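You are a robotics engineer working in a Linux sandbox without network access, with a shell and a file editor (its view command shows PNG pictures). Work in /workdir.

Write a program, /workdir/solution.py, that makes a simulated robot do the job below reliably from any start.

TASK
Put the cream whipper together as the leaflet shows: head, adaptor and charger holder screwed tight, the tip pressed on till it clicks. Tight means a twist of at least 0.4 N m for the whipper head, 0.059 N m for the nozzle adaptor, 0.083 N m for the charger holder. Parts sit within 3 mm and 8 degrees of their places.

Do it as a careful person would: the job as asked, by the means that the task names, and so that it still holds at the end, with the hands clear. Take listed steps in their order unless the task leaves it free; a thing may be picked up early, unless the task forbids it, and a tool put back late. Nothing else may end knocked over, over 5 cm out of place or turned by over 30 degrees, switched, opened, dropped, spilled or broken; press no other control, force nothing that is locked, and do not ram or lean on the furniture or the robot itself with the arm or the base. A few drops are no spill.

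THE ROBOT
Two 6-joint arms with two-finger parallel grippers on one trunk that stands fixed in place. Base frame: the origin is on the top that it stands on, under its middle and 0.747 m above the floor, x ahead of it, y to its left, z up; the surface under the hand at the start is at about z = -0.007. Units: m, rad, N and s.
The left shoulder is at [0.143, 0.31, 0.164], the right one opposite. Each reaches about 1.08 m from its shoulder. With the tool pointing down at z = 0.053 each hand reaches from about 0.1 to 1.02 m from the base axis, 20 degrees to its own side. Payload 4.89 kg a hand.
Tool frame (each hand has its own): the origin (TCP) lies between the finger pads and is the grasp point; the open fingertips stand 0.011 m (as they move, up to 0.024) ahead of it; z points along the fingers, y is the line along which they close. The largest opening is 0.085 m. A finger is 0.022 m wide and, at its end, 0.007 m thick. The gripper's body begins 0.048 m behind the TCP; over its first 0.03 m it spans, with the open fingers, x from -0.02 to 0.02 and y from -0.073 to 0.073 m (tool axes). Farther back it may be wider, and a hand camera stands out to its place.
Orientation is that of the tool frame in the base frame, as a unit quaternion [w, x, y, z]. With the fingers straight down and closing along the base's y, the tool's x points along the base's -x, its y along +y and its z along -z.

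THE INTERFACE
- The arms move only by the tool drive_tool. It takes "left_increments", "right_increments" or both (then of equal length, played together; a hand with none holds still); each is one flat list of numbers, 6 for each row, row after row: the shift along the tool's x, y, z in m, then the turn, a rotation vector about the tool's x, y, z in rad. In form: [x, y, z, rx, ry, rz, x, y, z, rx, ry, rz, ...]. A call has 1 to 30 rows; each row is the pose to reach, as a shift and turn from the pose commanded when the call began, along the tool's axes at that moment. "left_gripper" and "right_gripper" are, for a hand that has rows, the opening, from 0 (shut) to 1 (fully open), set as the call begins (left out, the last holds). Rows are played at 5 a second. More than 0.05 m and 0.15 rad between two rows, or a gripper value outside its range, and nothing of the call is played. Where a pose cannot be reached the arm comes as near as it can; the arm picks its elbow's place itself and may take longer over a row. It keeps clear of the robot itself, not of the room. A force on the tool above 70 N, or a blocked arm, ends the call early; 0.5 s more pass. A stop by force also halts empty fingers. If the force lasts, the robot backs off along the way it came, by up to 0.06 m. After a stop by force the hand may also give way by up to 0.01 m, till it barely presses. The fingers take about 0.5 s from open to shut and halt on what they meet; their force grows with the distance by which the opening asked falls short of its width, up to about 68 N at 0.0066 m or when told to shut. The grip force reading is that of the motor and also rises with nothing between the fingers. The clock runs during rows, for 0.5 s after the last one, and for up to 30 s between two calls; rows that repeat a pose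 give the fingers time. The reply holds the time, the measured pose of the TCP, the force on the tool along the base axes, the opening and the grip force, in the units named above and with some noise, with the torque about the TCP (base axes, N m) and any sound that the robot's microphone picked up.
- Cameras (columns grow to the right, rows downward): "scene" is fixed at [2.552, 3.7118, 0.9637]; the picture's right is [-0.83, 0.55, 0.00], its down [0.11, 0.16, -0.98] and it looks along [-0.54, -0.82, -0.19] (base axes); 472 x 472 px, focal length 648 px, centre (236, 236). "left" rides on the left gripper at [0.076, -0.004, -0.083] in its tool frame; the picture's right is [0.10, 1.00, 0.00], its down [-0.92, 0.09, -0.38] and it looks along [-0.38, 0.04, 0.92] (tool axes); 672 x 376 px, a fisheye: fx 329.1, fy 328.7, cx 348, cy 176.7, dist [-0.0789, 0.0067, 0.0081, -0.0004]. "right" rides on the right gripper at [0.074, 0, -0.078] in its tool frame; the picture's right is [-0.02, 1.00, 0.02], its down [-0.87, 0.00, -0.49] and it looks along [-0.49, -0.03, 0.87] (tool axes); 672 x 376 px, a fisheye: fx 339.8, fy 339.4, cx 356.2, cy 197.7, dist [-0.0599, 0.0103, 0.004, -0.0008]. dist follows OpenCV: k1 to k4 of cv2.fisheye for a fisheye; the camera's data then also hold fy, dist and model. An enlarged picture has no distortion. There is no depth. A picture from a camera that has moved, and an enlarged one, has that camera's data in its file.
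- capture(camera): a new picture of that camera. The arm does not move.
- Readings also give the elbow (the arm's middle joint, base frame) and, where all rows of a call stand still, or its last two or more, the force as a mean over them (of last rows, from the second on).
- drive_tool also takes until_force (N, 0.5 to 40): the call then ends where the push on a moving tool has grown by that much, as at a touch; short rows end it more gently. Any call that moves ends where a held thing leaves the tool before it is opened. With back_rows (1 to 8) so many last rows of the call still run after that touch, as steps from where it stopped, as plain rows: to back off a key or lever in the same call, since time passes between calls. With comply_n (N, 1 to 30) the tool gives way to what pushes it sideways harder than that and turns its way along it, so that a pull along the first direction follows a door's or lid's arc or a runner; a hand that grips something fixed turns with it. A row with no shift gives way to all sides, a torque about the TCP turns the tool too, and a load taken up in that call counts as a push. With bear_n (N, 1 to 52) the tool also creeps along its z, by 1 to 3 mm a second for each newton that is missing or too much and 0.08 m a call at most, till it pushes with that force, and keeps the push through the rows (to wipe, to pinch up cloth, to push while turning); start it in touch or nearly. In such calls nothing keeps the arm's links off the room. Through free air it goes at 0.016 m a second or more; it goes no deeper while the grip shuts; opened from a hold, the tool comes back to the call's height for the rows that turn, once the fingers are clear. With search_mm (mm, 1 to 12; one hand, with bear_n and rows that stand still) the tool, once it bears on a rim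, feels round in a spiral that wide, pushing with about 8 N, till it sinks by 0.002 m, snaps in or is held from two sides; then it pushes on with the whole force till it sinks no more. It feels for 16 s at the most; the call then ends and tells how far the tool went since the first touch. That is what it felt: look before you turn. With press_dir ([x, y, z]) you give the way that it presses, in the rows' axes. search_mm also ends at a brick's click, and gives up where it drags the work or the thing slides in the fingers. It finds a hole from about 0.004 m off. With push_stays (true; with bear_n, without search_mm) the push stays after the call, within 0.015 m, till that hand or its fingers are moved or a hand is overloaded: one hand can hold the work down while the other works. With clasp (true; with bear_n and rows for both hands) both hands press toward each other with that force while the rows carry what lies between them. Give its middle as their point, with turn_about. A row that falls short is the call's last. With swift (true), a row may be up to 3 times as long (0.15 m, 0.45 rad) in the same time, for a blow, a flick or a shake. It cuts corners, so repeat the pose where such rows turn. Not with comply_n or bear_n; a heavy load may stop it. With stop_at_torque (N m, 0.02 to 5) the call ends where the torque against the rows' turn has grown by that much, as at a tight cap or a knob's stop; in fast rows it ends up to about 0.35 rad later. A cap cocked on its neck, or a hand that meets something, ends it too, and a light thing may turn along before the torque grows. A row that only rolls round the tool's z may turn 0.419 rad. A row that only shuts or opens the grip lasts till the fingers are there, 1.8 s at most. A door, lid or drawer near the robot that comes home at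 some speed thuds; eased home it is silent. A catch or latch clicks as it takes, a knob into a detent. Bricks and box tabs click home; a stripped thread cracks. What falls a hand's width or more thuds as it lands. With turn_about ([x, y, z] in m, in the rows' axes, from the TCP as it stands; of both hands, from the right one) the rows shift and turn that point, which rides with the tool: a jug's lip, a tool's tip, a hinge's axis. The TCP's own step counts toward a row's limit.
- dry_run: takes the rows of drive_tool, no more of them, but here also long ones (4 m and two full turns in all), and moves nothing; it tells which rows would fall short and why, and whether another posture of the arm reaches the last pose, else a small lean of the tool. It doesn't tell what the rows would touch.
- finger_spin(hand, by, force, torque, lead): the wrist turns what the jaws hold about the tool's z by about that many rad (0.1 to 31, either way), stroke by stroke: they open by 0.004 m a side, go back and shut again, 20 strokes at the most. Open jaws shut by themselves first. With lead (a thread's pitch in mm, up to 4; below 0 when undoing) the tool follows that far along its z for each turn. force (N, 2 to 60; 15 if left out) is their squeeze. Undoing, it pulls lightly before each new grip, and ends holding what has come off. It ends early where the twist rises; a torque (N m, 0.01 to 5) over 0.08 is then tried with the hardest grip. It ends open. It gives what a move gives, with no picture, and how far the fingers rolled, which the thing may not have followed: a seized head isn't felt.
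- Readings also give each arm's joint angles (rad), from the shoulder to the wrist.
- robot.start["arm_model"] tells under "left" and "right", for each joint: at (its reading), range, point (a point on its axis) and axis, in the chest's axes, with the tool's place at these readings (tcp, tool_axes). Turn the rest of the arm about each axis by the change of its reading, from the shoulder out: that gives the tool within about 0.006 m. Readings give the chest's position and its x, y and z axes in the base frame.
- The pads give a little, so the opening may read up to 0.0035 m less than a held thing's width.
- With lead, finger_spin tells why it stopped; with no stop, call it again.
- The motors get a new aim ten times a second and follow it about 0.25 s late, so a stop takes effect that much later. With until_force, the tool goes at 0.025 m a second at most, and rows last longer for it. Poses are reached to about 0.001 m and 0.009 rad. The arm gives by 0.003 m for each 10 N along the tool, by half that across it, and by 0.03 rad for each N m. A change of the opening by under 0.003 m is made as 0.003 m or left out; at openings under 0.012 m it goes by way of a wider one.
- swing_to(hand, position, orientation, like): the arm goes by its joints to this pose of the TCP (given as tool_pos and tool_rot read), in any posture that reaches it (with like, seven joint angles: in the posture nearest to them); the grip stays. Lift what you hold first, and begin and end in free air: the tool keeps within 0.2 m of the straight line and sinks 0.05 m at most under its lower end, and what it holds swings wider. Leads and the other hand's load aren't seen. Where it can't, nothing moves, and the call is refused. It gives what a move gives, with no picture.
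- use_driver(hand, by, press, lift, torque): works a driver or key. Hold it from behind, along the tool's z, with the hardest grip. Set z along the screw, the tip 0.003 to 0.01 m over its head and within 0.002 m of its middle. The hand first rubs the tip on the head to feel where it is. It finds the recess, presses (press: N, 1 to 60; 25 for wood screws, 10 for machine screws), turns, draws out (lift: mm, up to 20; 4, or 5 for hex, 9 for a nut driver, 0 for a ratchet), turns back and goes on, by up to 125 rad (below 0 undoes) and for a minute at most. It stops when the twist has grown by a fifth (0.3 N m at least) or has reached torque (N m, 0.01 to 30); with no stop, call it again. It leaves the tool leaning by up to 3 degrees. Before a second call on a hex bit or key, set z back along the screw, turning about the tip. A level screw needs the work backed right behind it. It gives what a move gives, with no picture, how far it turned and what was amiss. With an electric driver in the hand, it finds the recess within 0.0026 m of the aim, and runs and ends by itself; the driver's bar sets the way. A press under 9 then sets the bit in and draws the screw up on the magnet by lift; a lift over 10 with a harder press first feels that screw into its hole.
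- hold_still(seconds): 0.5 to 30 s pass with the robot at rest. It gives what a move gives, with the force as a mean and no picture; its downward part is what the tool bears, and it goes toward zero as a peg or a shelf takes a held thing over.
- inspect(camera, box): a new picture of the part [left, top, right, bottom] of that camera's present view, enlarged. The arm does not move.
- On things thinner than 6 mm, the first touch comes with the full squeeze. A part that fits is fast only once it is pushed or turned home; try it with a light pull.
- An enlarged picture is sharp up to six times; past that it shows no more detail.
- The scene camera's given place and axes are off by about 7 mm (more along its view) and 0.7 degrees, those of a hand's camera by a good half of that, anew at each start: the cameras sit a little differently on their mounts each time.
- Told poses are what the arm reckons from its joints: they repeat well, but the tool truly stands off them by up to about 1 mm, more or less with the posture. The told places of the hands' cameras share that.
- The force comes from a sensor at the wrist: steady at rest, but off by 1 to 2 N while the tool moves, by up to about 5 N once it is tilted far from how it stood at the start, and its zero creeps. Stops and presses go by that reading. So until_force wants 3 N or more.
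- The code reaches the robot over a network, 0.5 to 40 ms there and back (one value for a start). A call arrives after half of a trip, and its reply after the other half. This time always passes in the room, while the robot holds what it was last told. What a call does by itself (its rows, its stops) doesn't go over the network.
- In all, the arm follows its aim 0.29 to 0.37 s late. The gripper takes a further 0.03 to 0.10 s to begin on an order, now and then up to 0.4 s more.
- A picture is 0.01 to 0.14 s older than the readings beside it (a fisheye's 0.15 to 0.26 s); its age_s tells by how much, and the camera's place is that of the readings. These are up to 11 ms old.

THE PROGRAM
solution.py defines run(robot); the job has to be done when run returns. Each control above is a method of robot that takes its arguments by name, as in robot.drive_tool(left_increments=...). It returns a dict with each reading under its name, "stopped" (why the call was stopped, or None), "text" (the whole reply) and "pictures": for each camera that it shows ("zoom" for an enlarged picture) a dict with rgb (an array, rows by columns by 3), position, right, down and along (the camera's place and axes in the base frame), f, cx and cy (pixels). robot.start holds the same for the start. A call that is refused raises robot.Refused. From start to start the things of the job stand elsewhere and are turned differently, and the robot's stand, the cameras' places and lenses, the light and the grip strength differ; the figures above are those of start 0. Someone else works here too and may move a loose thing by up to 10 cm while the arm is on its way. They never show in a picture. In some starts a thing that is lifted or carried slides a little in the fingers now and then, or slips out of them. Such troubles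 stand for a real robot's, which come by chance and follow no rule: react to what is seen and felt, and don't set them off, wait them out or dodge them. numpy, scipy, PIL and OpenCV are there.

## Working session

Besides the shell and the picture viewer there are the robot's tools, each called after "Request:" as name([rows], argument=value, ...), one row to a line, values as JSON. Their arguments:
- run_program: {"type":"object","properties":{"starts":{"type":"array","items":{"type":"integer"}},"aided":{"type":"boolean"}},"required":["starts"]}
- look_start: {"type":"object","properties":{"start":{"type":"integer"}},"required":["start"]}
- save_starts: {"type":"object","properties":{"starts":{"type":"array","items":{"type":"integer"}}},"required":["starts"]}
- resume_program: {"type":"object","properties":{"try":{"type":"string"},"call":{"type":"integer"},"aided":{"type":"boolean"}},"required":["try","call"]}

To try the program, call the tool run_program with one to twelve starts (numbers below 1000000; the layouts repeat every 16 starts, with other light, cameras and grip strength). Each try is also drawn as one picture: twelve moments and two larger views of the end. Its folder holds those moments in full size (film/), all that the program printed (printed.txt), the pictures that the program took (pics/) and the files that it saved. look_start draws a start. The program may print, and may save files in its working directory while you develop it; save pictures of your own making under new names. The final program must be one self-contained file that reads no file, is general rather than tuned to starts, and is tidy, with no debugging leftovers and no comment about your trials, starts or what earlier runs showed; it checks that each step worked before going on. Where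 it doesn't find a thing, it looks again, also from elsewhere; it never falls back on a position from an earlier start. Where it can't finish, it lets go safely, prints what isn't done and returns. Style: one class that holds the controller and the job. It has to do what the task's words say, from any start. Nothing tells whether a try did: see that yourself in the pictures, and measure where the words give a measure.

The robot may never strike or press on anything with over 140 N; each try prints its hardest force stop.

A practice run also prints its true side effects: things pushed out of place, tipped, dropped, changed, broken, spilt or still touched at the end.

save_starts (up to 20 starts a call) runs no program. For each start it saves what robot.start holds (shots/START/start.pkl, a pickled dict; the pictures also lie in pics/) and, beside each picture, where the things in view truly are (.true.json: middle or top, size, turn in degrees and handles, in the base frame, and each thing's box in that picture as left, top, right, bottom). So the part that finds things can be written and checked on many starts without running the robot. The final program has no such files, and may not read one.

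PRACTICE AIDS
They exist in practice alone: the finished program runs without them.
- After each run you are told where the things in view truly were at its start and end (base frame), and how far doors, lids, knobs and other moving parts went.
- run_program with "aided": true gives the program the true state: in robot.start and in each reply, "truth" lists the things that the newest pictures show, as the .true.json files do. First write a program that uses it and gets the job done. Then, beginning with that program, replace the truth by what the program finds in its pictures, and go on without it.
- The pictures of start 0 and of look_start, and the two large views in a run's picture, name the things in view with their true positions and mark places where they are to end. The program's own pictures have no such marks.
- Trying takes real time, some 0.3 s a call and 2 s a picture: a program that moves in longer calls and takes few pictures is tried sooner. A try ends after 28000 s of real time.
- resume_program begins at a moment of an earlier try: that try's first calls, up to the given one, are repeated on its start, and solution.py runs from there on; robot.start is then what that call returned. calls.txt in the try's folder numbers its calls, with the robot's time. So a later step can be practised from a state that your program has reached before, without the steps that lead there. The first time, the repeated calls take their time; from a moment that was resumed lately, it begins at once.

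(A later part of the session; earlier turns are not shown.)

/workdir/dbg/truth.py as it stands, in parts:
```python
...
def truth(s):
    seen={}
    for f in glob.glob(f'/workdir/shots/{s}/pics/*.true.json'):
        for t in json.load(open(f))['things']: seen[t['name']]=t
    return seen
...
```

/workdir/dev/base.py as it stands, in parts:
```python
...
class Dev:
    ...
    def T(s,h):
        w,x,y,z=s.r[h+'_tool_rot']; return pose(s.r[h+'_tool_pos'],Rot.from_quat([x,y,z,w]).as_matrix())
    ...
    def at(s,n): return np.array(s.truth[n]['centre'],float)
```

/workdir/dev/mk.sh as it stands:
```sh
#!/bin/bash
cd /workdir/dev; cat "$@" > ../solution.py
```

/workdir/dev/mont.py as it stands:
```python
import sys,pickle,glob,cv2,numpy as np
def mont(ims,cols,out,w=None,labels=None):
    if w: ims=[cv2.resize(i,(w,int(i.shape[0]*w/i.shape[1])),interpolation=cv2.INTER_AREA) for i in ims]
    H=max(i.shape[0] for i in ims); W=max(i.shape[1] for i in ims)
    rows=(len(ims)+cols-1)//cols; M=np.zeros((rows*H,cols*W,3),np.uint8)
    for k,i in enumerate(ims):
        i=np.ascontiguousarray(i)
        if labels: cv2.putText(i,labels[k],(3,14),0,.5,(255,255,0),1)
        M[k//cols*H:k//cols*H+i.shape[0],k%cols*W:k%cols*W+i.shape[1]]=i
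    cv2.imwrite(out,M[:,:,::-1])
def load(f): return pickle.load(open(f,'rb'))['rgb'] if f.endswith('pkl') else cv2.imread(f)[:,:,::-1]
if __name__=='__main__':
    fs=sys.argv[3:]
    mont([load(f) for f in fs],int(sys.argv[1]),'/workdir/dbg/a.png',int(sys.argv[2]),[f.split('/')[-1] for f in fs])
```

View /workdir/dbg/a.png

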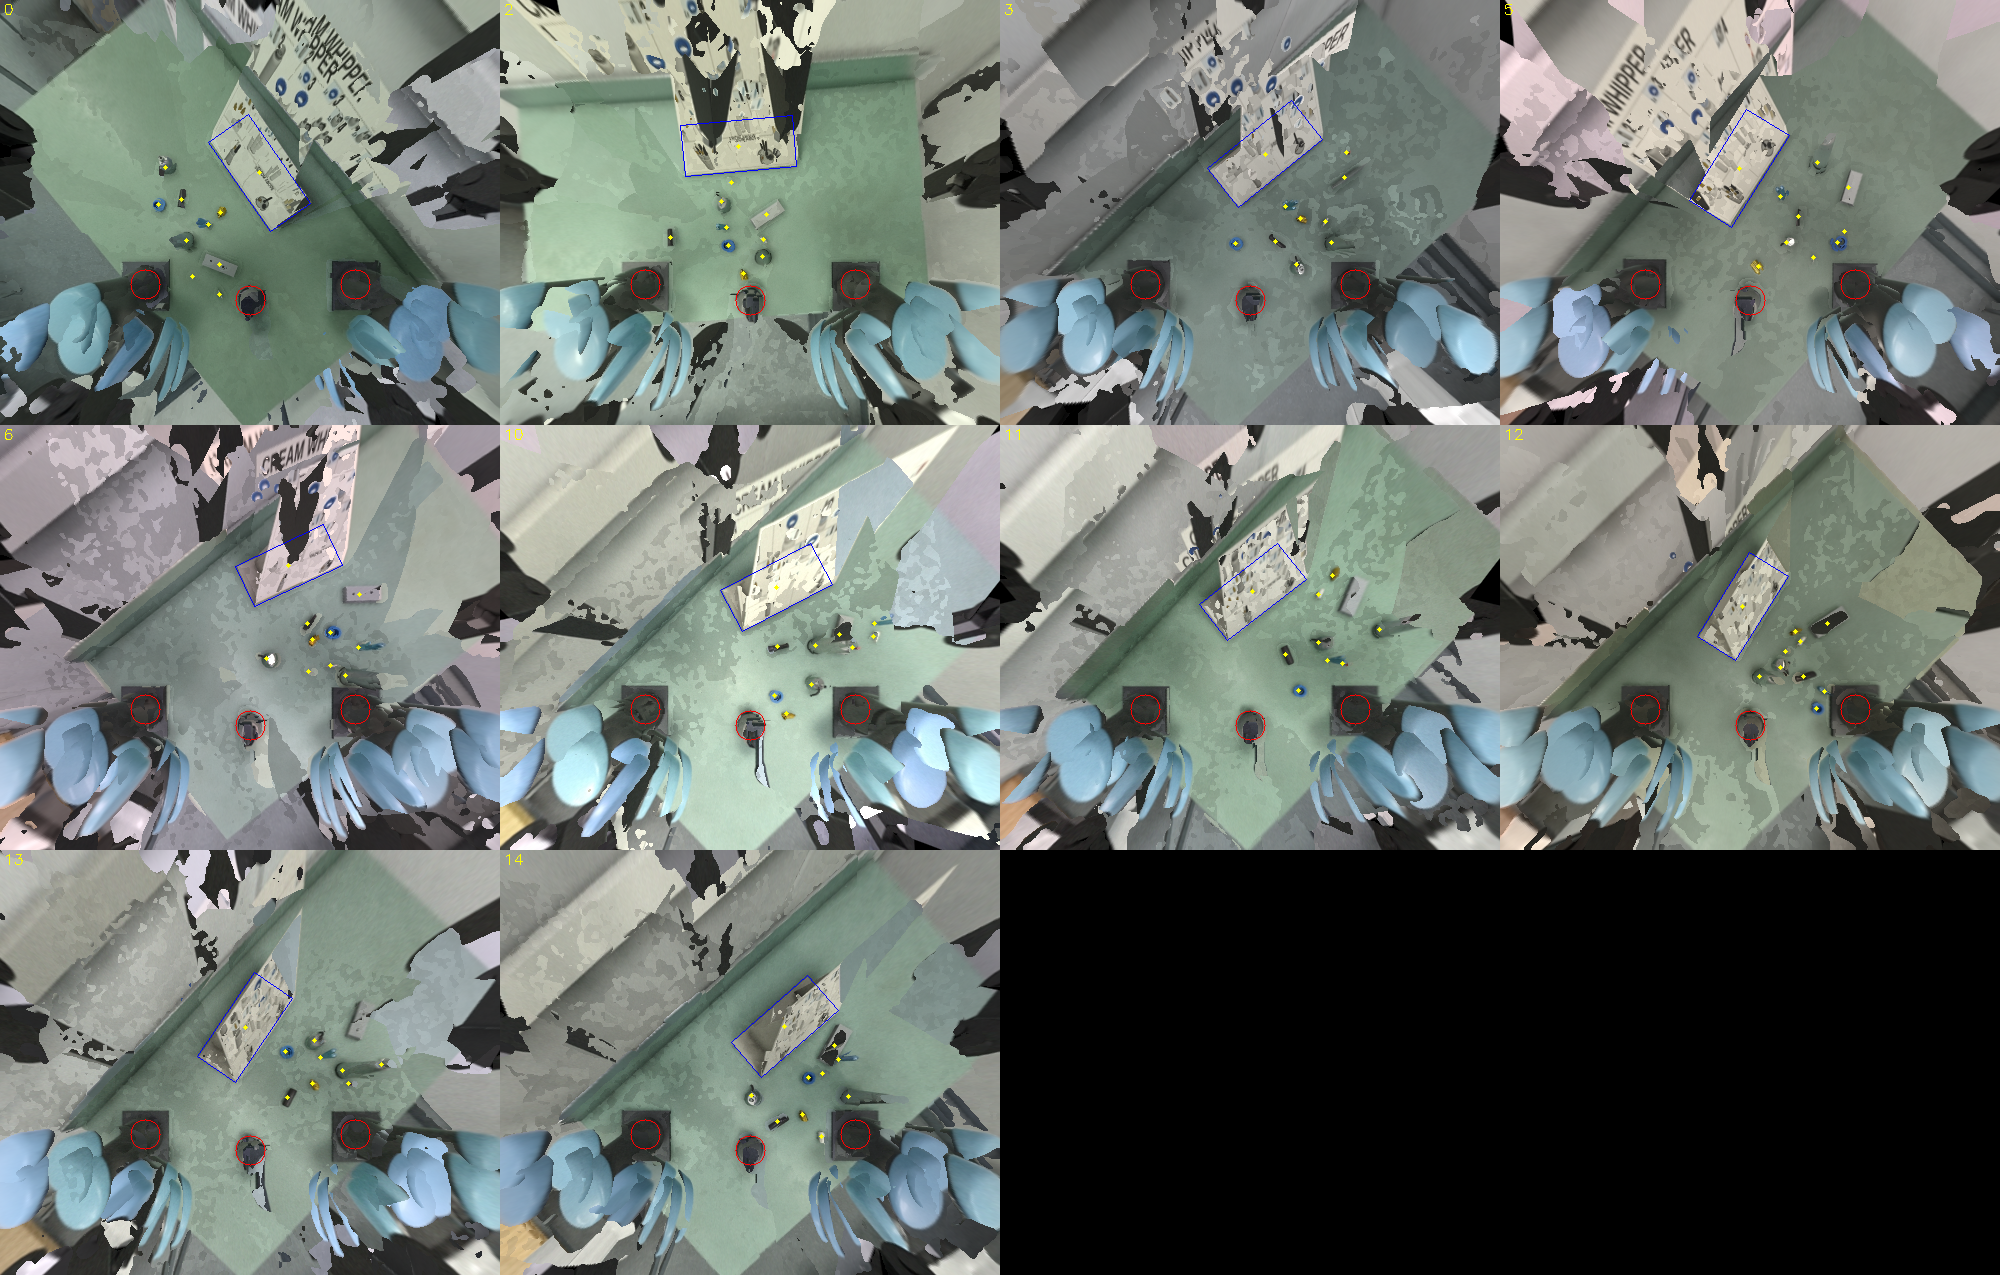

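```bash
mkdir -p /workdir/src && cd /workdir/src
cat > 00_head.py <<'EOF'
"""Puts a cream whipper together with two arms: one steadies the bottle, the other fits the parts."""
import itertools
from types import SimpleNamespace

import cv2
import numpy as np
from scipy import ndimage
from scipy.spatial.transform import Rotation

MM = 0.001
UP = np.array([0.0, 0.0, 1.0])
HANDS = ("left", "right")
OTHER = {"left": "right", "right": "left"}

# The right arm; the left one is its mirror image.
MIRROR = {"left": np.array([1.0, -1.0, 1.0]), "right": np.ones(3)}
SHOULDER = np.array([0.06, -0.42, 0.164])
UPPER_ARM, FOREARM, WRIST_SIDE, WRIST_LINK, HAND_LENGTH = 0.425, 0.392, 0.134, 0.1, 0.2423
JOINT_LOW = np.array([-1.6, -1.5, 0.25, -1.05, 0.3, -2.98])
JOINT_HIGH = np.array([2.3, 1.85, 2.78, 4.65, 2.84, 2.98])
OPEN = 0.085

# Outlines of the parts, upright as they go on the whipper: (radius, height) in mm at scale 1.
PROFILES = {
    "bottle": [(30.5, 0), (30.5, 100), (23, 112), (23, 131)],
    "gasket": [(19, 0), (19, 6), (23.6, 6), (23.6, 10)],
    "head": [(29.3, 0), (29.3, 28)],
    "piston": [(4.2, 0), (4.2, 12), (6.1, 12), (6.1, 23.3)],
    "adaptor": [(10.3, 0), (10.3, 31), (4.3, 31), (4.3, 40.5)],
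    "charger": [(4.3, 0), (4.3, 13), (9.1, 22), (9.1, 58), (4, 65.4)],
    "holder": [(13.4, 0), (13.4, 72), (10, 77)],
    "tip": [(8.2, 0), (8.2, 13), (7, 17), (8.5, 26), (8, 34), (5, 42.5)],
}
LEVER = [(0, 12, 34, 8), (0, 25, 37, 6), (0, 37, 35, 6), (0, 45, 27, 6), (0, 50, 17, 6), (0, 51, 8, 6)]
PORTS = {"piston": (-18, 7, 42), "charger": (15, 10, 42)}


def unit(v):
    return np.asarray(v, float) / np.linalg.norm(v, axis=-1, keepdims=True)


def heading(angle):
    return np.stack([np.cos(angle), np.sin(angle), np.zeros_like(angle, dtype=float)], -1)


def pose(position, z=UP, x=(1.0, 0.0, 0.0)):
    """Frames at a position with the given z axis and an x axis as near to x as can be."""
    position, z, x = np.broadcast_arrays(np.asarray(position, float), unit(z), np.asarray(x, float))
    y = unit(np.cross(z, x))
    frames = np.zeros(z.shape[:-1] + (4, 4))
    frames[..., :3, :] = np.stack([np.cross(y, z), y, z, position], -1)
    frames[..., 3, 3] = 1
    return frames


def motion(shift=(0, 0, 0), turn=(0, 0, 0)):
    frame = np.eye(4)
    frame[:3, :3] = Rotation.from_rotvec(turn).as_matrix()
    frame[:3, 3] = shift
    return frame


def step_between(a, b):
    """The shift and turn that lead from frame a to frame b, along the axes of a."""
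    change = np.linalg.inv(a) @ b
    return np.concatenate([change[..., :3, 3], Rotation.from_matrix(change[..., :3, :3]).as_rotvec()], -1)


def shifted(frame, shift):
    frame = frame.copy()
    frame[..., :3, 3] += shift
    return frame


def placed(frame, points):
    return np.asarray(points, float) @ frame[:3, :3].T + frame[:3, 3]


def seen_from(frame, points):
    return (np.asarray(points, float) - frame[:3, 3]) @ frame[:3, :3]


def grid(*axes):
    return np.stack(np.meshgrid(*axes, indexing="ij"), -1).reshape(-1, len(axes)).astype(float)


def beads(a, b, radius):
    """Balls (x, y, z, radius) that fill a rod from a to b."""
    count = int(np.linalg.norm(np.subtract(b, a)) / radius * 1.5) + 2
    return np.column_stack([np.linspace(a, b, count), np.full(count, radius)])


EOF
cat > 10_robot.py <<'EOF'
class WhipperAssembler:
    """The controller and the job."""

    def __init__(self, robot):
        self.robot = robot
        self.reading = dict(robot.start)
        self.held = {hand: None for hand in HANDS}
        self.parts = {}
        self.scale = 1.0
        self.table = -0.005
        self.walls = []
        self.leaflet = np.zeros((0, 4))
        self.clutter = np.zeros((0, 4))
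        self.lens, self.told_mount, self.mount = {}, {}, {}
        for hand in HANDS:
            picture = robot.start["pictures"].get(hand) or self.call("capture", camera=hand)["pictures"][hand]
            self.lens[hand] = {key: picture[key] for key in ("f", "fy", "cx", "cy", "dist") if key in picture}
            camera = pose(picture["position"], picture["along"], picture["right"])
            self.told_mount[hand] = self.mount[hand] = np.linalg.inv(self.tool(hand)) @ camera

    # ------------------------------------------------------------------ readings and plain moves

    def call(self, control, **arguments):
        reply = getattr(self.robot, control)(**arguments)
        self.reading.update(reply)
        return reply

    def tool(self, hand):
        turn = Rotation.from_quat(np.roll(self.reading[hand + "_tool_rot"], -1))
        return motion(self.reading[hand + "_tool_pos"], turn.as_rotvec())

    def joints(self, hand):
        return np.delete(self.reading[hand + "_joint angles"], 2)

    def width(self, hand):
        return self.reading[hand + "_grip_width"]

    def force(self, hand):
        return np.array(self.reading[hand + "_force"])

    def drive(self, hand, rows, opening=None, **options):
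        options[hand + "_increments"] = np.round(rows, 6).ravel().tolist()
        if opening is not None:
            options[hand + "_gripper"] = float(np.clip(opening / OPEN, 0, 1))
        return self.call("drive_tool", **options)

    def set_jaws(self, hand, opening):
        self.drive(hand, np.zeros((1, 6)), opening)

    def rest(self):
        self.call("hold_still", seconds=0.5)

    def slide(self, hand, goal, speed=0.1, **options):
        """Moves the tool along a straight line."""
        step = step_between(self.tool(hand), goal)
        count = max(np.linalg.norm(step[:3]) * 5 / speed, np.linalg.norm(step[3:]) / 0.13)
        count = int(np.clip(np.ceil(count), 1, 30))
        return self.drive(hand, np.outer(np.arange(1, count + 1) / count, step), **options)

    def settle_at(self, hand, goal, speed=0.1):
        """Moves along a straight line and corrects what the arm leaves over."""
        for _ in range(3):
            if self.slide(hand, goal, speed)["stopped"]:
                raise RuntimeError(f"the {hand} hand met something")
            self.rest()
            left = step_between(self.tool(hand), goal)
            if np.linalg.norm(left[:3]) < 0.25 * MM and np.linalg.norm(left[3:5]) < 0.004:
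                break

    def roll(self, hand, angle, rate=0.4, sink=0.0, **options):
        count = int(np.clip(np.ceil(abs(angle) / rate), 1, 30))
        return self.drive(hand, np.outer(np.arange(1, count + 1) / count, [0, 0, sink, 0, 0, angle]), **options)

    def follow(self, hand, route):
        """Plays a finely sampled route of joint angles as rows."""
        frames = self.skeleton(hand, route)[0]
        steps = step_between(frames[:-1], frames[1:])
        effort = np.max([np.linalg.norm(steps[:, :3], axis=1) / 0.04, np.linalg.norm(steps[:, 3:], axis=1) / 0.11,
                         np.abs(np.diff(route, axis=0)).max(1) / 0.15], axis=0)
        effort = np.concatenate([[0], np.cumsum(effort + 1e-9)])
        marks = np.linspace(0, effort[-1], int(np.ceil(effort[-1])) + 1)[1:]
        frames = self.skeleton(hand, np.column_stack([np.interp(marks, effort, q) for q in route.T]))[0]
        for first in range(0, len(frames), 18):
            chunk = frames[first:first + 18]
            reply = self.drive(hand, step_between(self.tool(hand), chunk))
            if reply["stopped"] or np.linalg.norm(self.tool(hand)[:3, 3] - chunk[-1, :3, 3]) > 0.008:
                raise RuntimeError(f"the {hand} arm did not get through")

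    # ------------------------------------------------------------------ the arms' geometry

    @staticmethod
    def skeleton(hand, q):
        """Tool frames and links (start, end, radius) for rows of joint angles."""
        q = np.atleast_2d(q)
        ahead, side = heading(q[:, 0]), heading(q[:, 0] + np.pi / 2)

        def leaning(angle):
            return np.sin(angle)[:, None] * ahead + np.cos(angle)[:, None] * UP

        pitch = q[:, 1] + q[:, 2] - q[:, 3]
        shoulder = np.tile(SHOULDER, (len(q), 1))
        elbow = shoulder + UPPER_ARM * leaning(q[:, 1])
        wrist = elbow + FOREARM * leaning(q[:, 1] + q[:, 2])
        link = leaning(pitch + np.pi / 2)
        knuckle = wrist + WRIST_SIDE * side
        centre = knuckle + WRIST_LINK * link
        z = np.sin(q[:, 4:5]) * leaning(pitch + np.pi) + np.cos(q[:, 4:5]) * side
        x = -link * np.cos(q[:, 5:]) - np.cross(z, link) * np.sin(q[:, 5:])
        links = [(shoulder - 0.12 * UP, shoulder + 0.02 * UP, 0.066),
                 (shoulder + 0.04 * side, shoulder + 0.158 * side, 0.062),
                 (shoulder + 0.138 * side, elbow + 0.138 * side, 0.052),
                 (elbow + 0.01 * side, elbow + 0.155 * side, 0.06),
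                 (elbow + 0.007 * side, wrist + 0.007 * side, 0.041),
                 (wrist - 0.018 * side, knuckle, 0.042),
                 (knuckle - 0.022 * link, centre, 0.042),
                 (centre - 0.022 * z, centre + 0.12 * z, 0.042)]
        mirror = MIRROR[hand]
        frames = pose((centre + HAND_LENGTH * z) * mirror, z * mirror, x * mirror)
        return frames, [(a * mirror, b * mirror, radius) for a, b, radius in links]

    @staticmethod
    def solve(hand, frames):
        """Joint angles for tool frames, elbow up; NaN where the arm can't comfortably reach."""
        frames = np.reshape(frames, (-1, 4, 4))
        x, z, position = (frames[:, :3, column] * MIRROR[hand] for column in (0, 2, 3))
        centre = position - HAND_LENGTH * z - SHOULDER
        radius = np.hypot(centre[:, 0], centre[:, 1])
        with np.errstate(invalid="ignore"):
            base = np.arctan2(centre[:, 1], centre[:, 0]) - np.arcsin(WRIST_SIDE / radius)
            ahead, side = heading(base), heading(base + np.pi / 2)
            pitch = np.arctan2(-np.sum(z * ahead, 1), -z[:, 2])
            link = np.cos(pitch)[:, None] * ahead - np.sin(pitch)[:, None] * UP
            wrist = centre - WRIST_LINK * link
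            out, up = np.sum(wrist * ahead, 1), wrist[:, 2]
            elbow = np.arccos((out ** 2 + up ** 2 - UPPER_ARM ** 2 - FOREARM ** 2) / (2 * UPPER_ARM * FOREARM))
            lift = np.arctan2(out, up) - np.arctan2(FOREARM * np.sin(elbow), UPPER_ARM + FOREARM * np.cos(elbow))
            roll = np.arctan2(-np.sum(x * np.cross(z, link), 1), -np.sum(x * link, 1))
            q = np.column_stack([base, lift, elbow, lift + elbow - pitch, np.arccos(np.sum(z * side, 1)), roll])
            q[~(np.all((q >= JOINT_LOW) & (q <= JOINT_HIGH), 1) & (radius > 0.17))] = np.nan
        return q

    @staticmethod
    def fingertip(opening):
        """How far the fingertips stand ahead of the tool's origin."""
        return np.sqrt(0.057 ** 2 - (opening / 2 - 0.005) ** 2) - 0.0323

    def hand_boxes(self, hand, opening, closed=None):
        """The hand as boxes (low corner, high corner), with the fingers anywhere from opening to closed."""
        closed = opening if closed is None else closed
        inner, outer = closed / 2, opening / 2
        near, far = self.fingertip(opening), self.fingertip(closed)
        finger = np.array([[(-0.011, inner, near - 0.038), (0.011, outer + 0.0075, far)],
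                           [(-0.008, inner, near - 0.038), (0.008, outer + 0.014, far - 0.004)],
                           [(-0.0135, inner, near - 0.055), (0.0135, outer + 0.031, far - 0.041)],
                           [(-0.0195, inner + 0.003, near - 0.065), (0.0195, outer + 0.016, far - 0.038)]])
        twin = np.sort(finger * [1, -1, 1], axis=1)
        camera = placed(self.mount[hand], (0, 0, -0.016))
        body = [[(-0.02, -0.074, -0.1), (0.02, 0.074, -0.048)],
                [(-0.038, -0.044, -0.13), (0.038, 0.044, -0.1)],
                [(-0.056, -0.018, -0.124), (-0.03, 0.018, -0.085)],
                [camera - 0.018, camera + 0.018]]
        return np.concatenate([finger, twin, body])

    def arm_balls(self, hand, q=None, opening=None):
        frames, links = self.skeleton(hand, self.joints(hand) if q is None else q)
        balls = [beads(a[0], b[0], radius + 0.012) for a, b, radius in links]
        for low, high in self.hand_boxes(hand, self.width(hand) if opening is None else opening):
            radius = min(0.012, np.min(high - low) / 2)
            axes = [np.linspace(a + radius, b - radius, int((b - a) / 0.02) + 1) for a, b in zip(low, high)]
            points = placed(frames[0], grid(*axes))
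            balls.append(np.column_stack([points, np.full(len(points), radius + 0.004)]))
        return np.vstack(balls)

    def profile(self, name):
        return np.array(PROFILES[name]) * MM * self.scale

    def radius(self, name):
        return self.profile(name)[:, 0].max()

    def length(self, name):
        return self.profile(name)[:, 1].max()

    def part_balls(self, name, frame):
        radius, length = self.radius(name), self.length(name)
        if radius < 0.018:
            balls = beads(UP * radius * 0.5, UP * (length - radius * 0.6), radius * 1.05)
        else:
            small = min(length / 2, 0.01)
            heights = np.linspace(small, length - small, int(length / 0.012) + 1)
            radii = np.interp(heights, *self.profile(name).T[::-1]) - small
            ring = heading(np.arange(14) * np.pi / 7)
            balls = np.array([(*(r * way + h * UP), small * 1.1) for r, h in zip(radii, heights) for way in ring])
        if name == "head":
            ports = [(x, 0, top - r, r * 1.2) for x, r, top in PORTS.values()]
            balls = np.vstack([balls, np.array(LEVER + ports) * MM * self.scale])
        return np.column_stack([placed(frame, balls[:, :3]), balls[:, 3]])

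    def surroundings(self, without=()):
        """Balls that fill all that stands on the table, but for the arms and the named parts."""
        carried = [grip.name for grip in self.held.values() if grip and grip.carried]
        balls = [self.leaflet, self.clutter, beads((0, 0, 0), (0, 0, 0.03), 0.057),
                 beads((0, 0, 0.08), (-0.09, 0, 0.1), 0.048), beads((-0.04, 0, 0.1), (-0.13, 0, 0.85), 0.05)]
        balls += [self.part_balls(name, frame) for name, frame in self.parts.items()
                  if name not in without and name not in carried]
        return np.vstack(balls)

    def obstacles(self, hand, without=()):
        return np.vstack([self.surroundings(without), self.arm_balls(OTHER[hand])])

    def floor(self, points):
        """The height of the table, or of an arm's foot plate, under points."""
        on_plate = (np.abs(points[..., 0] - SHOULDER[0]) < 0.093) & (np.abs(np.abs(points[..., 1]) + SHOULDER[1]) < 0.093)
        return self.table + 0.012 * on_plate

    def clearance(self, hand, q, balls, opening=None, closed=None, load=None, table_slack=0.0):
        """The room that is left round an arm for each row of joint angles, up to 0.05 m; below 0 it touches."""
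        q = np.atleast_2d(q)
        result = np.full(len(q), -1.0)
        valid = ~np.isnan(q[:, 0])
        if not valid.any():
            return result
        frames, links = self.skeleton(hand, q[valid])
        boxes = self.hand_boxes(hand, self.width(hand) if opening is None else opening, closed)
        centres, radii = balls[:, :3], balls[:, 3]
        squares = np.sum(centres ** 2, 1)

        def to_base(points):
            return np.einsum("nij,kj->nki", frames[:, :3, :3], points) + frames[:, None, :3, 3]

        def squared_distance(a):
            return np.maximum(squares - 2 * a @ centres.T + np.sum(a * a, 1)[:, None], 0)

        corners = to_base(np.vstack([grid(*box.T) for box in boxes]))
        gaps = [np.full(len(frames), 0.05), (corners[..., 2] - self.floor(corners)).min(1) + table_slack]
        gaps += [distance - (corners @ normal).max(1) for normal, distance in self.walls]
        for a, b, radius in links[1:]:
            span = np.linalg.norm(b[0] - a[0])
            along = (b - a) @ centres.T / span - np.sum(a * (b - a), 1)[:, None] / span
            nearest = np.clip(along, 0, span)
            distance = np.sqrt(np.maximum(squared_distance(a) - nearest * (2 * along - nearest), 0))
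            gaps.append((distance - radii).min(1) - radius - 0.006)
            gaps.append(np.minimum(a[:, 2], b[:, 2]) - radius - self.table - 0.015)
            gaps += [d - np.maximum(a @ normal, b @ normal) - radius for normal, d in self.walls]
        outer = np.concatenate([corners] + [np.stack([a, (a + b) / 2, b], 1) for a, b, _ in links[5:]], 1)
        padding = np.r_[np.full(corners.shape[1], 0.015), np.full(9, 0.055)]
        for index, (a, b, radius) in enumerate(links[:5]):
            count = corners.shape[1] if index == 4 else len(padding)
            offset, span = outer[:, :count] - a[:, None], (b - a)[:, None]
            part = np.clip(np.sum(offset * span, 2) / np.sum(span * span, 2), 0, 1)
            gaps.append((np.linalg.norm(offset - part[..., None] * span, axis=2) - padding[:count]).min(1) - radius)
        gap = np.min(gaps, 0)
        rows, near = np.nonzero(squared_distance(to_base([(0.02, 0, -0.06)])[:, 0]) < (radii + 0.15) ** 2)
        local = np.einsum("nji,nj->ni", frames[rows, :3, :3], centres[near] - frames[rows, :3, 3])
        for low, high in boxes:
            np.minimum.at(gap, rows, np.linalg.norm(local - np.clip(local, low, high), axis=1) - radii[near])
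        if load is not None:
            for point, radius in zip(to_base(load[:, :3]).transpose(1, 0, 2), load[:, 3]):
                gap = np.minimum(gap, (np.sqrt(squared_distance(point)) - radii).min(1) - radius)
                gap = np.minimum(gap, point[:, 2] - radius - self.floor(point) + table_slack)
        result[valid] = gap
        return result

    def load(self, hand):
        grip = self.held[hand]
        return self.part_balls(grip.name, grip.frame) if grip else None

    # ------------------------------------------------------------------ routes

    @staticmethod
    def joint_line(a, b):
        return np.linspace(a, b, int(np.max(np.abs(b - a) * [1, 1, 1, 0.5, 0.5, 0.3]) / 0.025) + 2)

    def straight_line(self, hand, frame, shift):
        count = int(np.linalg.norm(shift) / 0.012) + 2
        return self.solve(hand, shifted(np.tile(frame, (count, 1, 1)), np.linspace(0, 1, count)[:, None] * shift))

    def plan(self, hand, goal, low=False):
        """A free route to the goal's joint angles: up, across and down; None if there is none."""
        start, balls, load = self.joints(hand), self.obstacles(hand), self.load(hand)
        ends = self.skeleton(hand, [start, goal])[0]
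        room = self.clearance(hand, [start, goal], balls, load=load)
        if room[1] < 0:
            return None

        def leg(end, height):
            line = self.straight_line(hand, ends[end], UP * max(height - ends[end, 2, 3], 0))
            line[0] = (start, goal)[end]
            free = self.clearance(hand, line, balls, load=load) >= min(room[end], 0.004) - 0.001
            return line[:max(np.argmin(np.append(free, False)), 1)]

        lowest = ends[:, 2, 3].min() if low else max(ends[:, 2, 3].min(), self.table + 0.17)
        legs = [(leg(0, lowest + extra), leg(1, lowest + extra)) for extra in (0, 0.05, 0.1, 0.16, 0.24, 0.34)]
        random = np.random.default_rng(0)
        for wanted, detours in ((0.02, 0), (0.008, 0), (0.008, 25), (0.002, 25)):
            for _, (up, down) in itertools.product(range(max(detours, 1)), legs):
                via = (up[-1] + down[-1]) / 2
                if detours:
                    via += random.normal(size=6) * [0.4, 0.35, 0.35, 0, 0, 0.5]
                    via[3] += via[1] + via[2] - (up[-1] + down[-1])[1:3].sum() / 2
                    if np.any(via < JOINT_LOW) or np.any(via > JOINT_HIGH):
                        continue
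                across = np.vstack([self.joint_line(up[-1], via), self.joint_line(via, down[-1])])
                if self.clearance(hand, across[3::6], balls, load=load).min() < min(room[0], 0) - 0.001:
                    continue
                gap = self.clearance(hand, across, balls, load=load)
                ramp = np.arange(len(gap)) * 0.0005 - 0.002
                if np.all(gap >= np.minimum(wanted, np.minimum(gap[0] + ramp, gap[-1] + ramp[::-1]))):
                    return np.vstack([up, across, down[::-1]])
        return None

    def travel(self, hand, goal, low=False):
        """Takes the arm to a tool frame or to joint angles; False if no free route leads there."""
        goal = self.solve(hand, goal)[0] if np.ndim(goal) == 2 else goal
        route = None if np.isnan(goal[0]) else self.plan(hand, goal, low)
        if route is not None:
            self.follow(hand, route)
        return route is not None

    @staticmethod
    def tucked(base):
        return np.array([base, -0.2, 0.95, 0.75, np.pi / 2, 0.0])

EOF
cat > ../dev/devmix.py <<'EOF'

import pickle, time
np.set_printoptions(precision=4, suppress=True, linewidth=170)
class Dev(WhipperAssembler):
    n=0; calls=0; verbose=False
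    def __init__(s,robot):
        s.truth={}; s.tag=''; s.note(robot.start); super().__init__(robot)
    def note(s,r):
        for t in r.get('truth') or []: s.truth[t['name'].split()[-1]]=t
    def call(s,control,**k):
        r=super().call(control,**k); s.note(r); s.calls+=1
        extra=[l for l in r['text'].split('\n') if not l.startswith(('left_','right_','time_s','chest','head pan','left joints','right joints')) and 'of its own' not in l and l]
        opts={a:b for a,b in k.items() if 'increments' not in a}
        h=k.get('hand') or ('left' if 'left_increments' in k else 'right' if 'right_increments' in k else None)
        if h and (extra or s.verbose or opts): s.show(h,f'  #{s.calls} {control} {opts} {extra}')
        return r
    def show(s,h,tag=''):
        r=s.reading
        print(tag,h[0].upper(),r[h+'_tool_pos'],'F',r[h+'_force'],'M',r[h+'_ft_torque'],'w',r[h+'_grip_width'],r[h+'_finger_force'],'q6',r[h+'_joint angles'][6])
    def keep(s,h,p,tag):
        p=dict(p,hand=h,tag=tag,tool=s.tool(h),width=s.width(h),state={k:v for k,v in s.reading.items() if k not in('pictures','text','truth')},truth=dict(s.truth))
        pickle.dump(p,open(f'p{s.n:03d}_{tag}.pkl','wb')); s.n+=1; return p
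    def true_frame(s,n):
        t=s.truth[n]; c=np.array(t['centre'],float); a=np.radians(t['yaw'])
        if n=='head': return pose(np.r_[c[:2],t['foot_top_z'][0]]-heading(a+np.pi/2)*(t['size'][1]-t['size'][0])/2,UP,heading(a))
        if t['tilt']<30: return pose(np.r_[c[:2],t['foot_top_z'][0]])
        return pose(c-heading(a)*t['size'][2]/2,heading(a),UP)
    def true_world(s):
        s.scale=s.truth['bottle']['size'][2]/.131; s.table=s.truth['bottle']['foot_top_z'][0]
        for n in PROFILES:
            if n in s.truth: s.parts[n]=s.true_frame(n)
        t=s.truth['leaflet']; F=pose(t['centre'],UP,heading(np.radians(t['yaw']))); w,d,h=t['size']
        g=grid(np.linspace(-.5,.5,20),np.linspace(-.5,.5,16)); P=placed(F,np.c_[g[:,0]*w,g[:,1]*d,g[:,1]*h])
        s.leaflet=np.c_[P,np.full(len(P),.02)]
        if 'board' in s.truth: s.clutter=np.array([[*s.truth['board']['centre'][:2],-.06,.11]])
    def say(s,*names):
        for n in names: t=s.truth[n]; print('   TRUE',n,t['centre'],'yaw',t['yaw'],'tilt',t['tilt'],t['foot_top_z'])
EOF
cat > ../dev/e4.py <<'EOF'
def project(pic,P):
    c=seen_from(pic['C'],P)
    r=np.hypot(c[...,0],c[...,1])+1e-12; th=np.arctan2(r,c[...,2]); k=pic['dist']
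    d=th*(1+k[0]*th**2+k[1]*th**4+k[2]*th**6+k[3]*th**8)/r
    return np.stack([pic['cx']+pic['f']*c[...,0]*d,pic['cy']+pic['fy']*c[...,1]*d],-1)
def run(robot):
    d=Dev(robot); d.true_world()
    def zoom(h,P,rad,tag):
        C=d.tool(h)@d.mount[h]; u=project(dict(d.lens[h],C=C),P); r=d.lens[h]['f']*rad/np.linalg.norm(P-C[:3,3])
        box=[int(max(0,u[0]-r)),int(max(0,u[1]-r)),int(min(672,u[0]+r)),int(min(376,u[1]+r))]
        d.keep(h,d.call('inspect',camera=h,box=box)['pictures']['zoom'],tag)
    def aim(h,P,az,el,dist,flip):
        v=-(heading(az)*np.cos(el)+UP*np.sin(el)); right=np.cross(v,-heading(az)*np.sin(el)+UP*np.cos(el))*(-1 if flip else 1)
        return pose(P-v*dist,v,right)@np.linalg.inv(d.mount[h])
    for h in HANDS:
        print(d.travel(OTHER[h],d.tucked(.3)))
        P=d.parts['gasket'][:3,3]+UP*.008
        for z,a,off in ((.06,0,0),(.06,2.1,0),(.06,4.2,0),(.17,1,0),(.17,3.1,0),(.17,5.2,0),(.08,0,1),(.08,0,2),(.08,0,3)):
            G=pose(P+UP*z,-UP,heading(a))@motion([(0,0,0),(-.06,0,0),(-.03,.05,0),(-.03,-.05,0)][off])
            if d.travel(h,G,low=True): d.rest(); zoom(h,P,.032,'cal')
        for az,el,fl in ((0,.8,1),(1.5,.8,1),(3,.8,1),(4.5,.8,1),(0,1.1,0),(1.5,1.1,0),(3,1.1,0),(4.5,1.1,0)):
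            if d.travel(h,aim(h,P,az,el,.17,fl)): d.rest(); zoom(h,P,.032,'cal')
        d.travel(h,pose([.33,-.25 if h=='right' else .25,.16],-UP,(0,1 if h=='right' else -1,0))); d.rest(); T=d.tool(h)
        for yy in(-1,1): zoom(h,placed(T,[0,yy*.046,-.005]),.028,'finger')
        zoom(h,placed(T,[0,0,-.005]),.06,'fingers')
        for w in (.04,0,.085):
            d.set_jaws(h,w); d.rest(); zoom(h,placed(T,[0,0,.003]),.028+w*.38,'fingers')
        if h=='left': continue
        for n in PROFILES:
            P=placed(d.parts[n],UP*d.length(n)/2)+(UP*.01 if n=='head' else 0); rad={'head':.05,'bottle':.08,'gasket':.03}.get(n,d.length(n)*.65)
            cnt=0
            lying=abs(d.parts[n][2,2])<.5
            for el,fl,want in (((1.55,0,1),(.8,1,3)) if lying else ((.35,1,2),(.8,1,2),(1.4,1,1))):
                got=[]
                for az in np.arange(0,6.2,.35):
                    if len(got)>=want or any(abs((az-g+np.pi)%(2*np.pi)-np.pi)<1.5 for g in got): continue
                    if d.travel(h,aim(h,P,az,el,.23 if n=='bottle' else .175,fl)):
                        d.rest(); zoom(h,P,rad,n); got.append(az)
                        if n=='bottle': zoom(h,P+UP*.055,.035,n)
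                        if n=='head': zoom(h,P+UP*.012,.028,n)
EOF
cd ../dev; ./mk.sh ../src/00_head.py ../src/10_robot.py devmix.py e4.py
```

```text
(no output)
```

Request:
run_program(starts=[2], aided=true)

```text
start 2: the program ran to its end; ended at 574 s after 297 calls; force stops 0; side effects: none; picture: runs/007_start2/film.png
truly, at the start (base frame, m): whipper bottle middle [0.174, -0.05, 0.055], turned 169.0 degrees; head gasket middle [0.218, 0.086, -0.001], turned 171.0 degrees; valve piston middle [0.472, 0.073, 0.005], turned -18.0 degrees; gas charger middle [0.291, 0.095, 0.024], turned -32.0 degrees; whipper head middle [0.392, 0.113, 0.014], turned -67.0 degrees; nozzle adaptor middle [0.106, 0.025, 0.003], turned -166.0 degrees; charger holder middle [0.251, 0.317, 0.006], turned 2.0 degrees; piping tip middle [0.243, -0.054, 0.002], turned 50.0 degrees; leaflet middle [0.616, 0.045, 0.135], turned -85.0 degrees; grey drying board middle [0.341, -0.067, 0.001], turned -56.0 degrees
truly, at the end (base frame, m): whipper bottle middle [0.174, -0.05, 0.055], turned 169.0 degrees; head gasket middle [0.218, 0.086, -0.001], turned 171.0 degrees; valve piston middle [0.472, 0.073, 0.005], turned -18.0 degrees; gas charger middle [0.291, 0.095, 0.024], turned -32.0 degrees; whipper head middle [0.392, 0.113, 0.014], turned -67.0 degrees; nozzle adaptor middle [0.106, 0.025, 0.003], turned -166.0 degrees; charger holder middle [0.251, 0.317, 0.006], turned 2.0 degrees; piping tip middle [0.243, -0.054, 0.002], turned 50.0 degrees; grey drying board middle [0.341, -0.067, 0.001], turned -56.0 degrees; leaflet middle [0.616, 0.045, 0.135], turned -85.0 degrees
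True
  #60 drive_tool {'left_gripper': 0.47058823529411764} [] L [0.3296, 0.2499, 0.1597] F [0.1, -0.1, 0.2] M [0.01, 0.0, -0.01] w 0.04 0.1 q6 1.7
  #63 drive_tool {'left_gripper': 0.0} [] L [0.3296, 0.2499, 0.1597] F [0.1, -0.3, 0.1] M [0.04, 0.0, -0.01] w 0.0 41.3 q6 1.7
  #66 drive_tool {'left_gripper': 1.0} [] L [0.3296, 0.2499, 0.1596] F [0.4, -0.5, -0.2] M [0.06, 0.05, -0.01] w 0.0851 0.0 q6 1.7
True
  #121 drive_tool {'right_gripper': 0.47058823529411764} [] R [0.3299, -0.25, 0.1601] F [0.3, 0.2, 0.2] M [-0.03, 0.07, 0.01] w 0.0403 0.0 q6 1.705
  #124 drive_tool {'right_gripper': 0.0} [] R [0.3298, -0.25, 0.1601] F [0.3, 0.1, 0.1] M [0.0, 0.05, 0.01] w 0.0 38.4 q6 1.705
  #127 drive_tool {'right_gripper': 1.0} [] R [0.3299, -0.25, 0.16] F [0.4, 0.5, 0.0] M [-0.07, 0.08, 0.02] w 0.0851 0.2 q6 1.705
```

```bash
cd /workdir && ls runs/007_start2/*.pkl | sed 's/.*\///;s/.pkl//' | tr '\n' ' '; python3 dev/mont.py 8 240 $(ls runs/007_start2/p*.pkl | grep -v -e cal -e finger)
```

```text
p000_cal p001_cal p002_cal p003_cal p004_cal p005_cal p006_cal p007_cal p008_cal p009_cal p010_cal p011_cal p012_cal p013_finger p014_finger p015_fingers p016_fingers p017_fingers p018_fingers p019_cal p020_cal p021_cal p022_cal p023_cal p024_cal p025_cal p026_cal p027_cal p028_cal p029_cal p030_cal p031_finger p032_finger p033_fingers p034_fingers p035_fingers p036_fingers p037_bottle p038_bottle p039_bottle p040_bottle p041_bottle p042_bottle p043_bottle p044_bottle p045_bottle p046_bottle p047_gasket p048_gasket p049_gasket p050_gasket p051_gasket p052_head p053_head p054_head p055_head p056_head p057_head p058_head p059_head p060_head p061_head p062_piston p063_piston p064_piston p065_piston p066_piston p067_adaptor p068_adaptor p069_adaptor p070_adaptor p071_charger p072_charger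 p073_charger p074_charger p075_charger p076_holder p077_holder p078_holder p079_holder p080_tip p081_tip 
```

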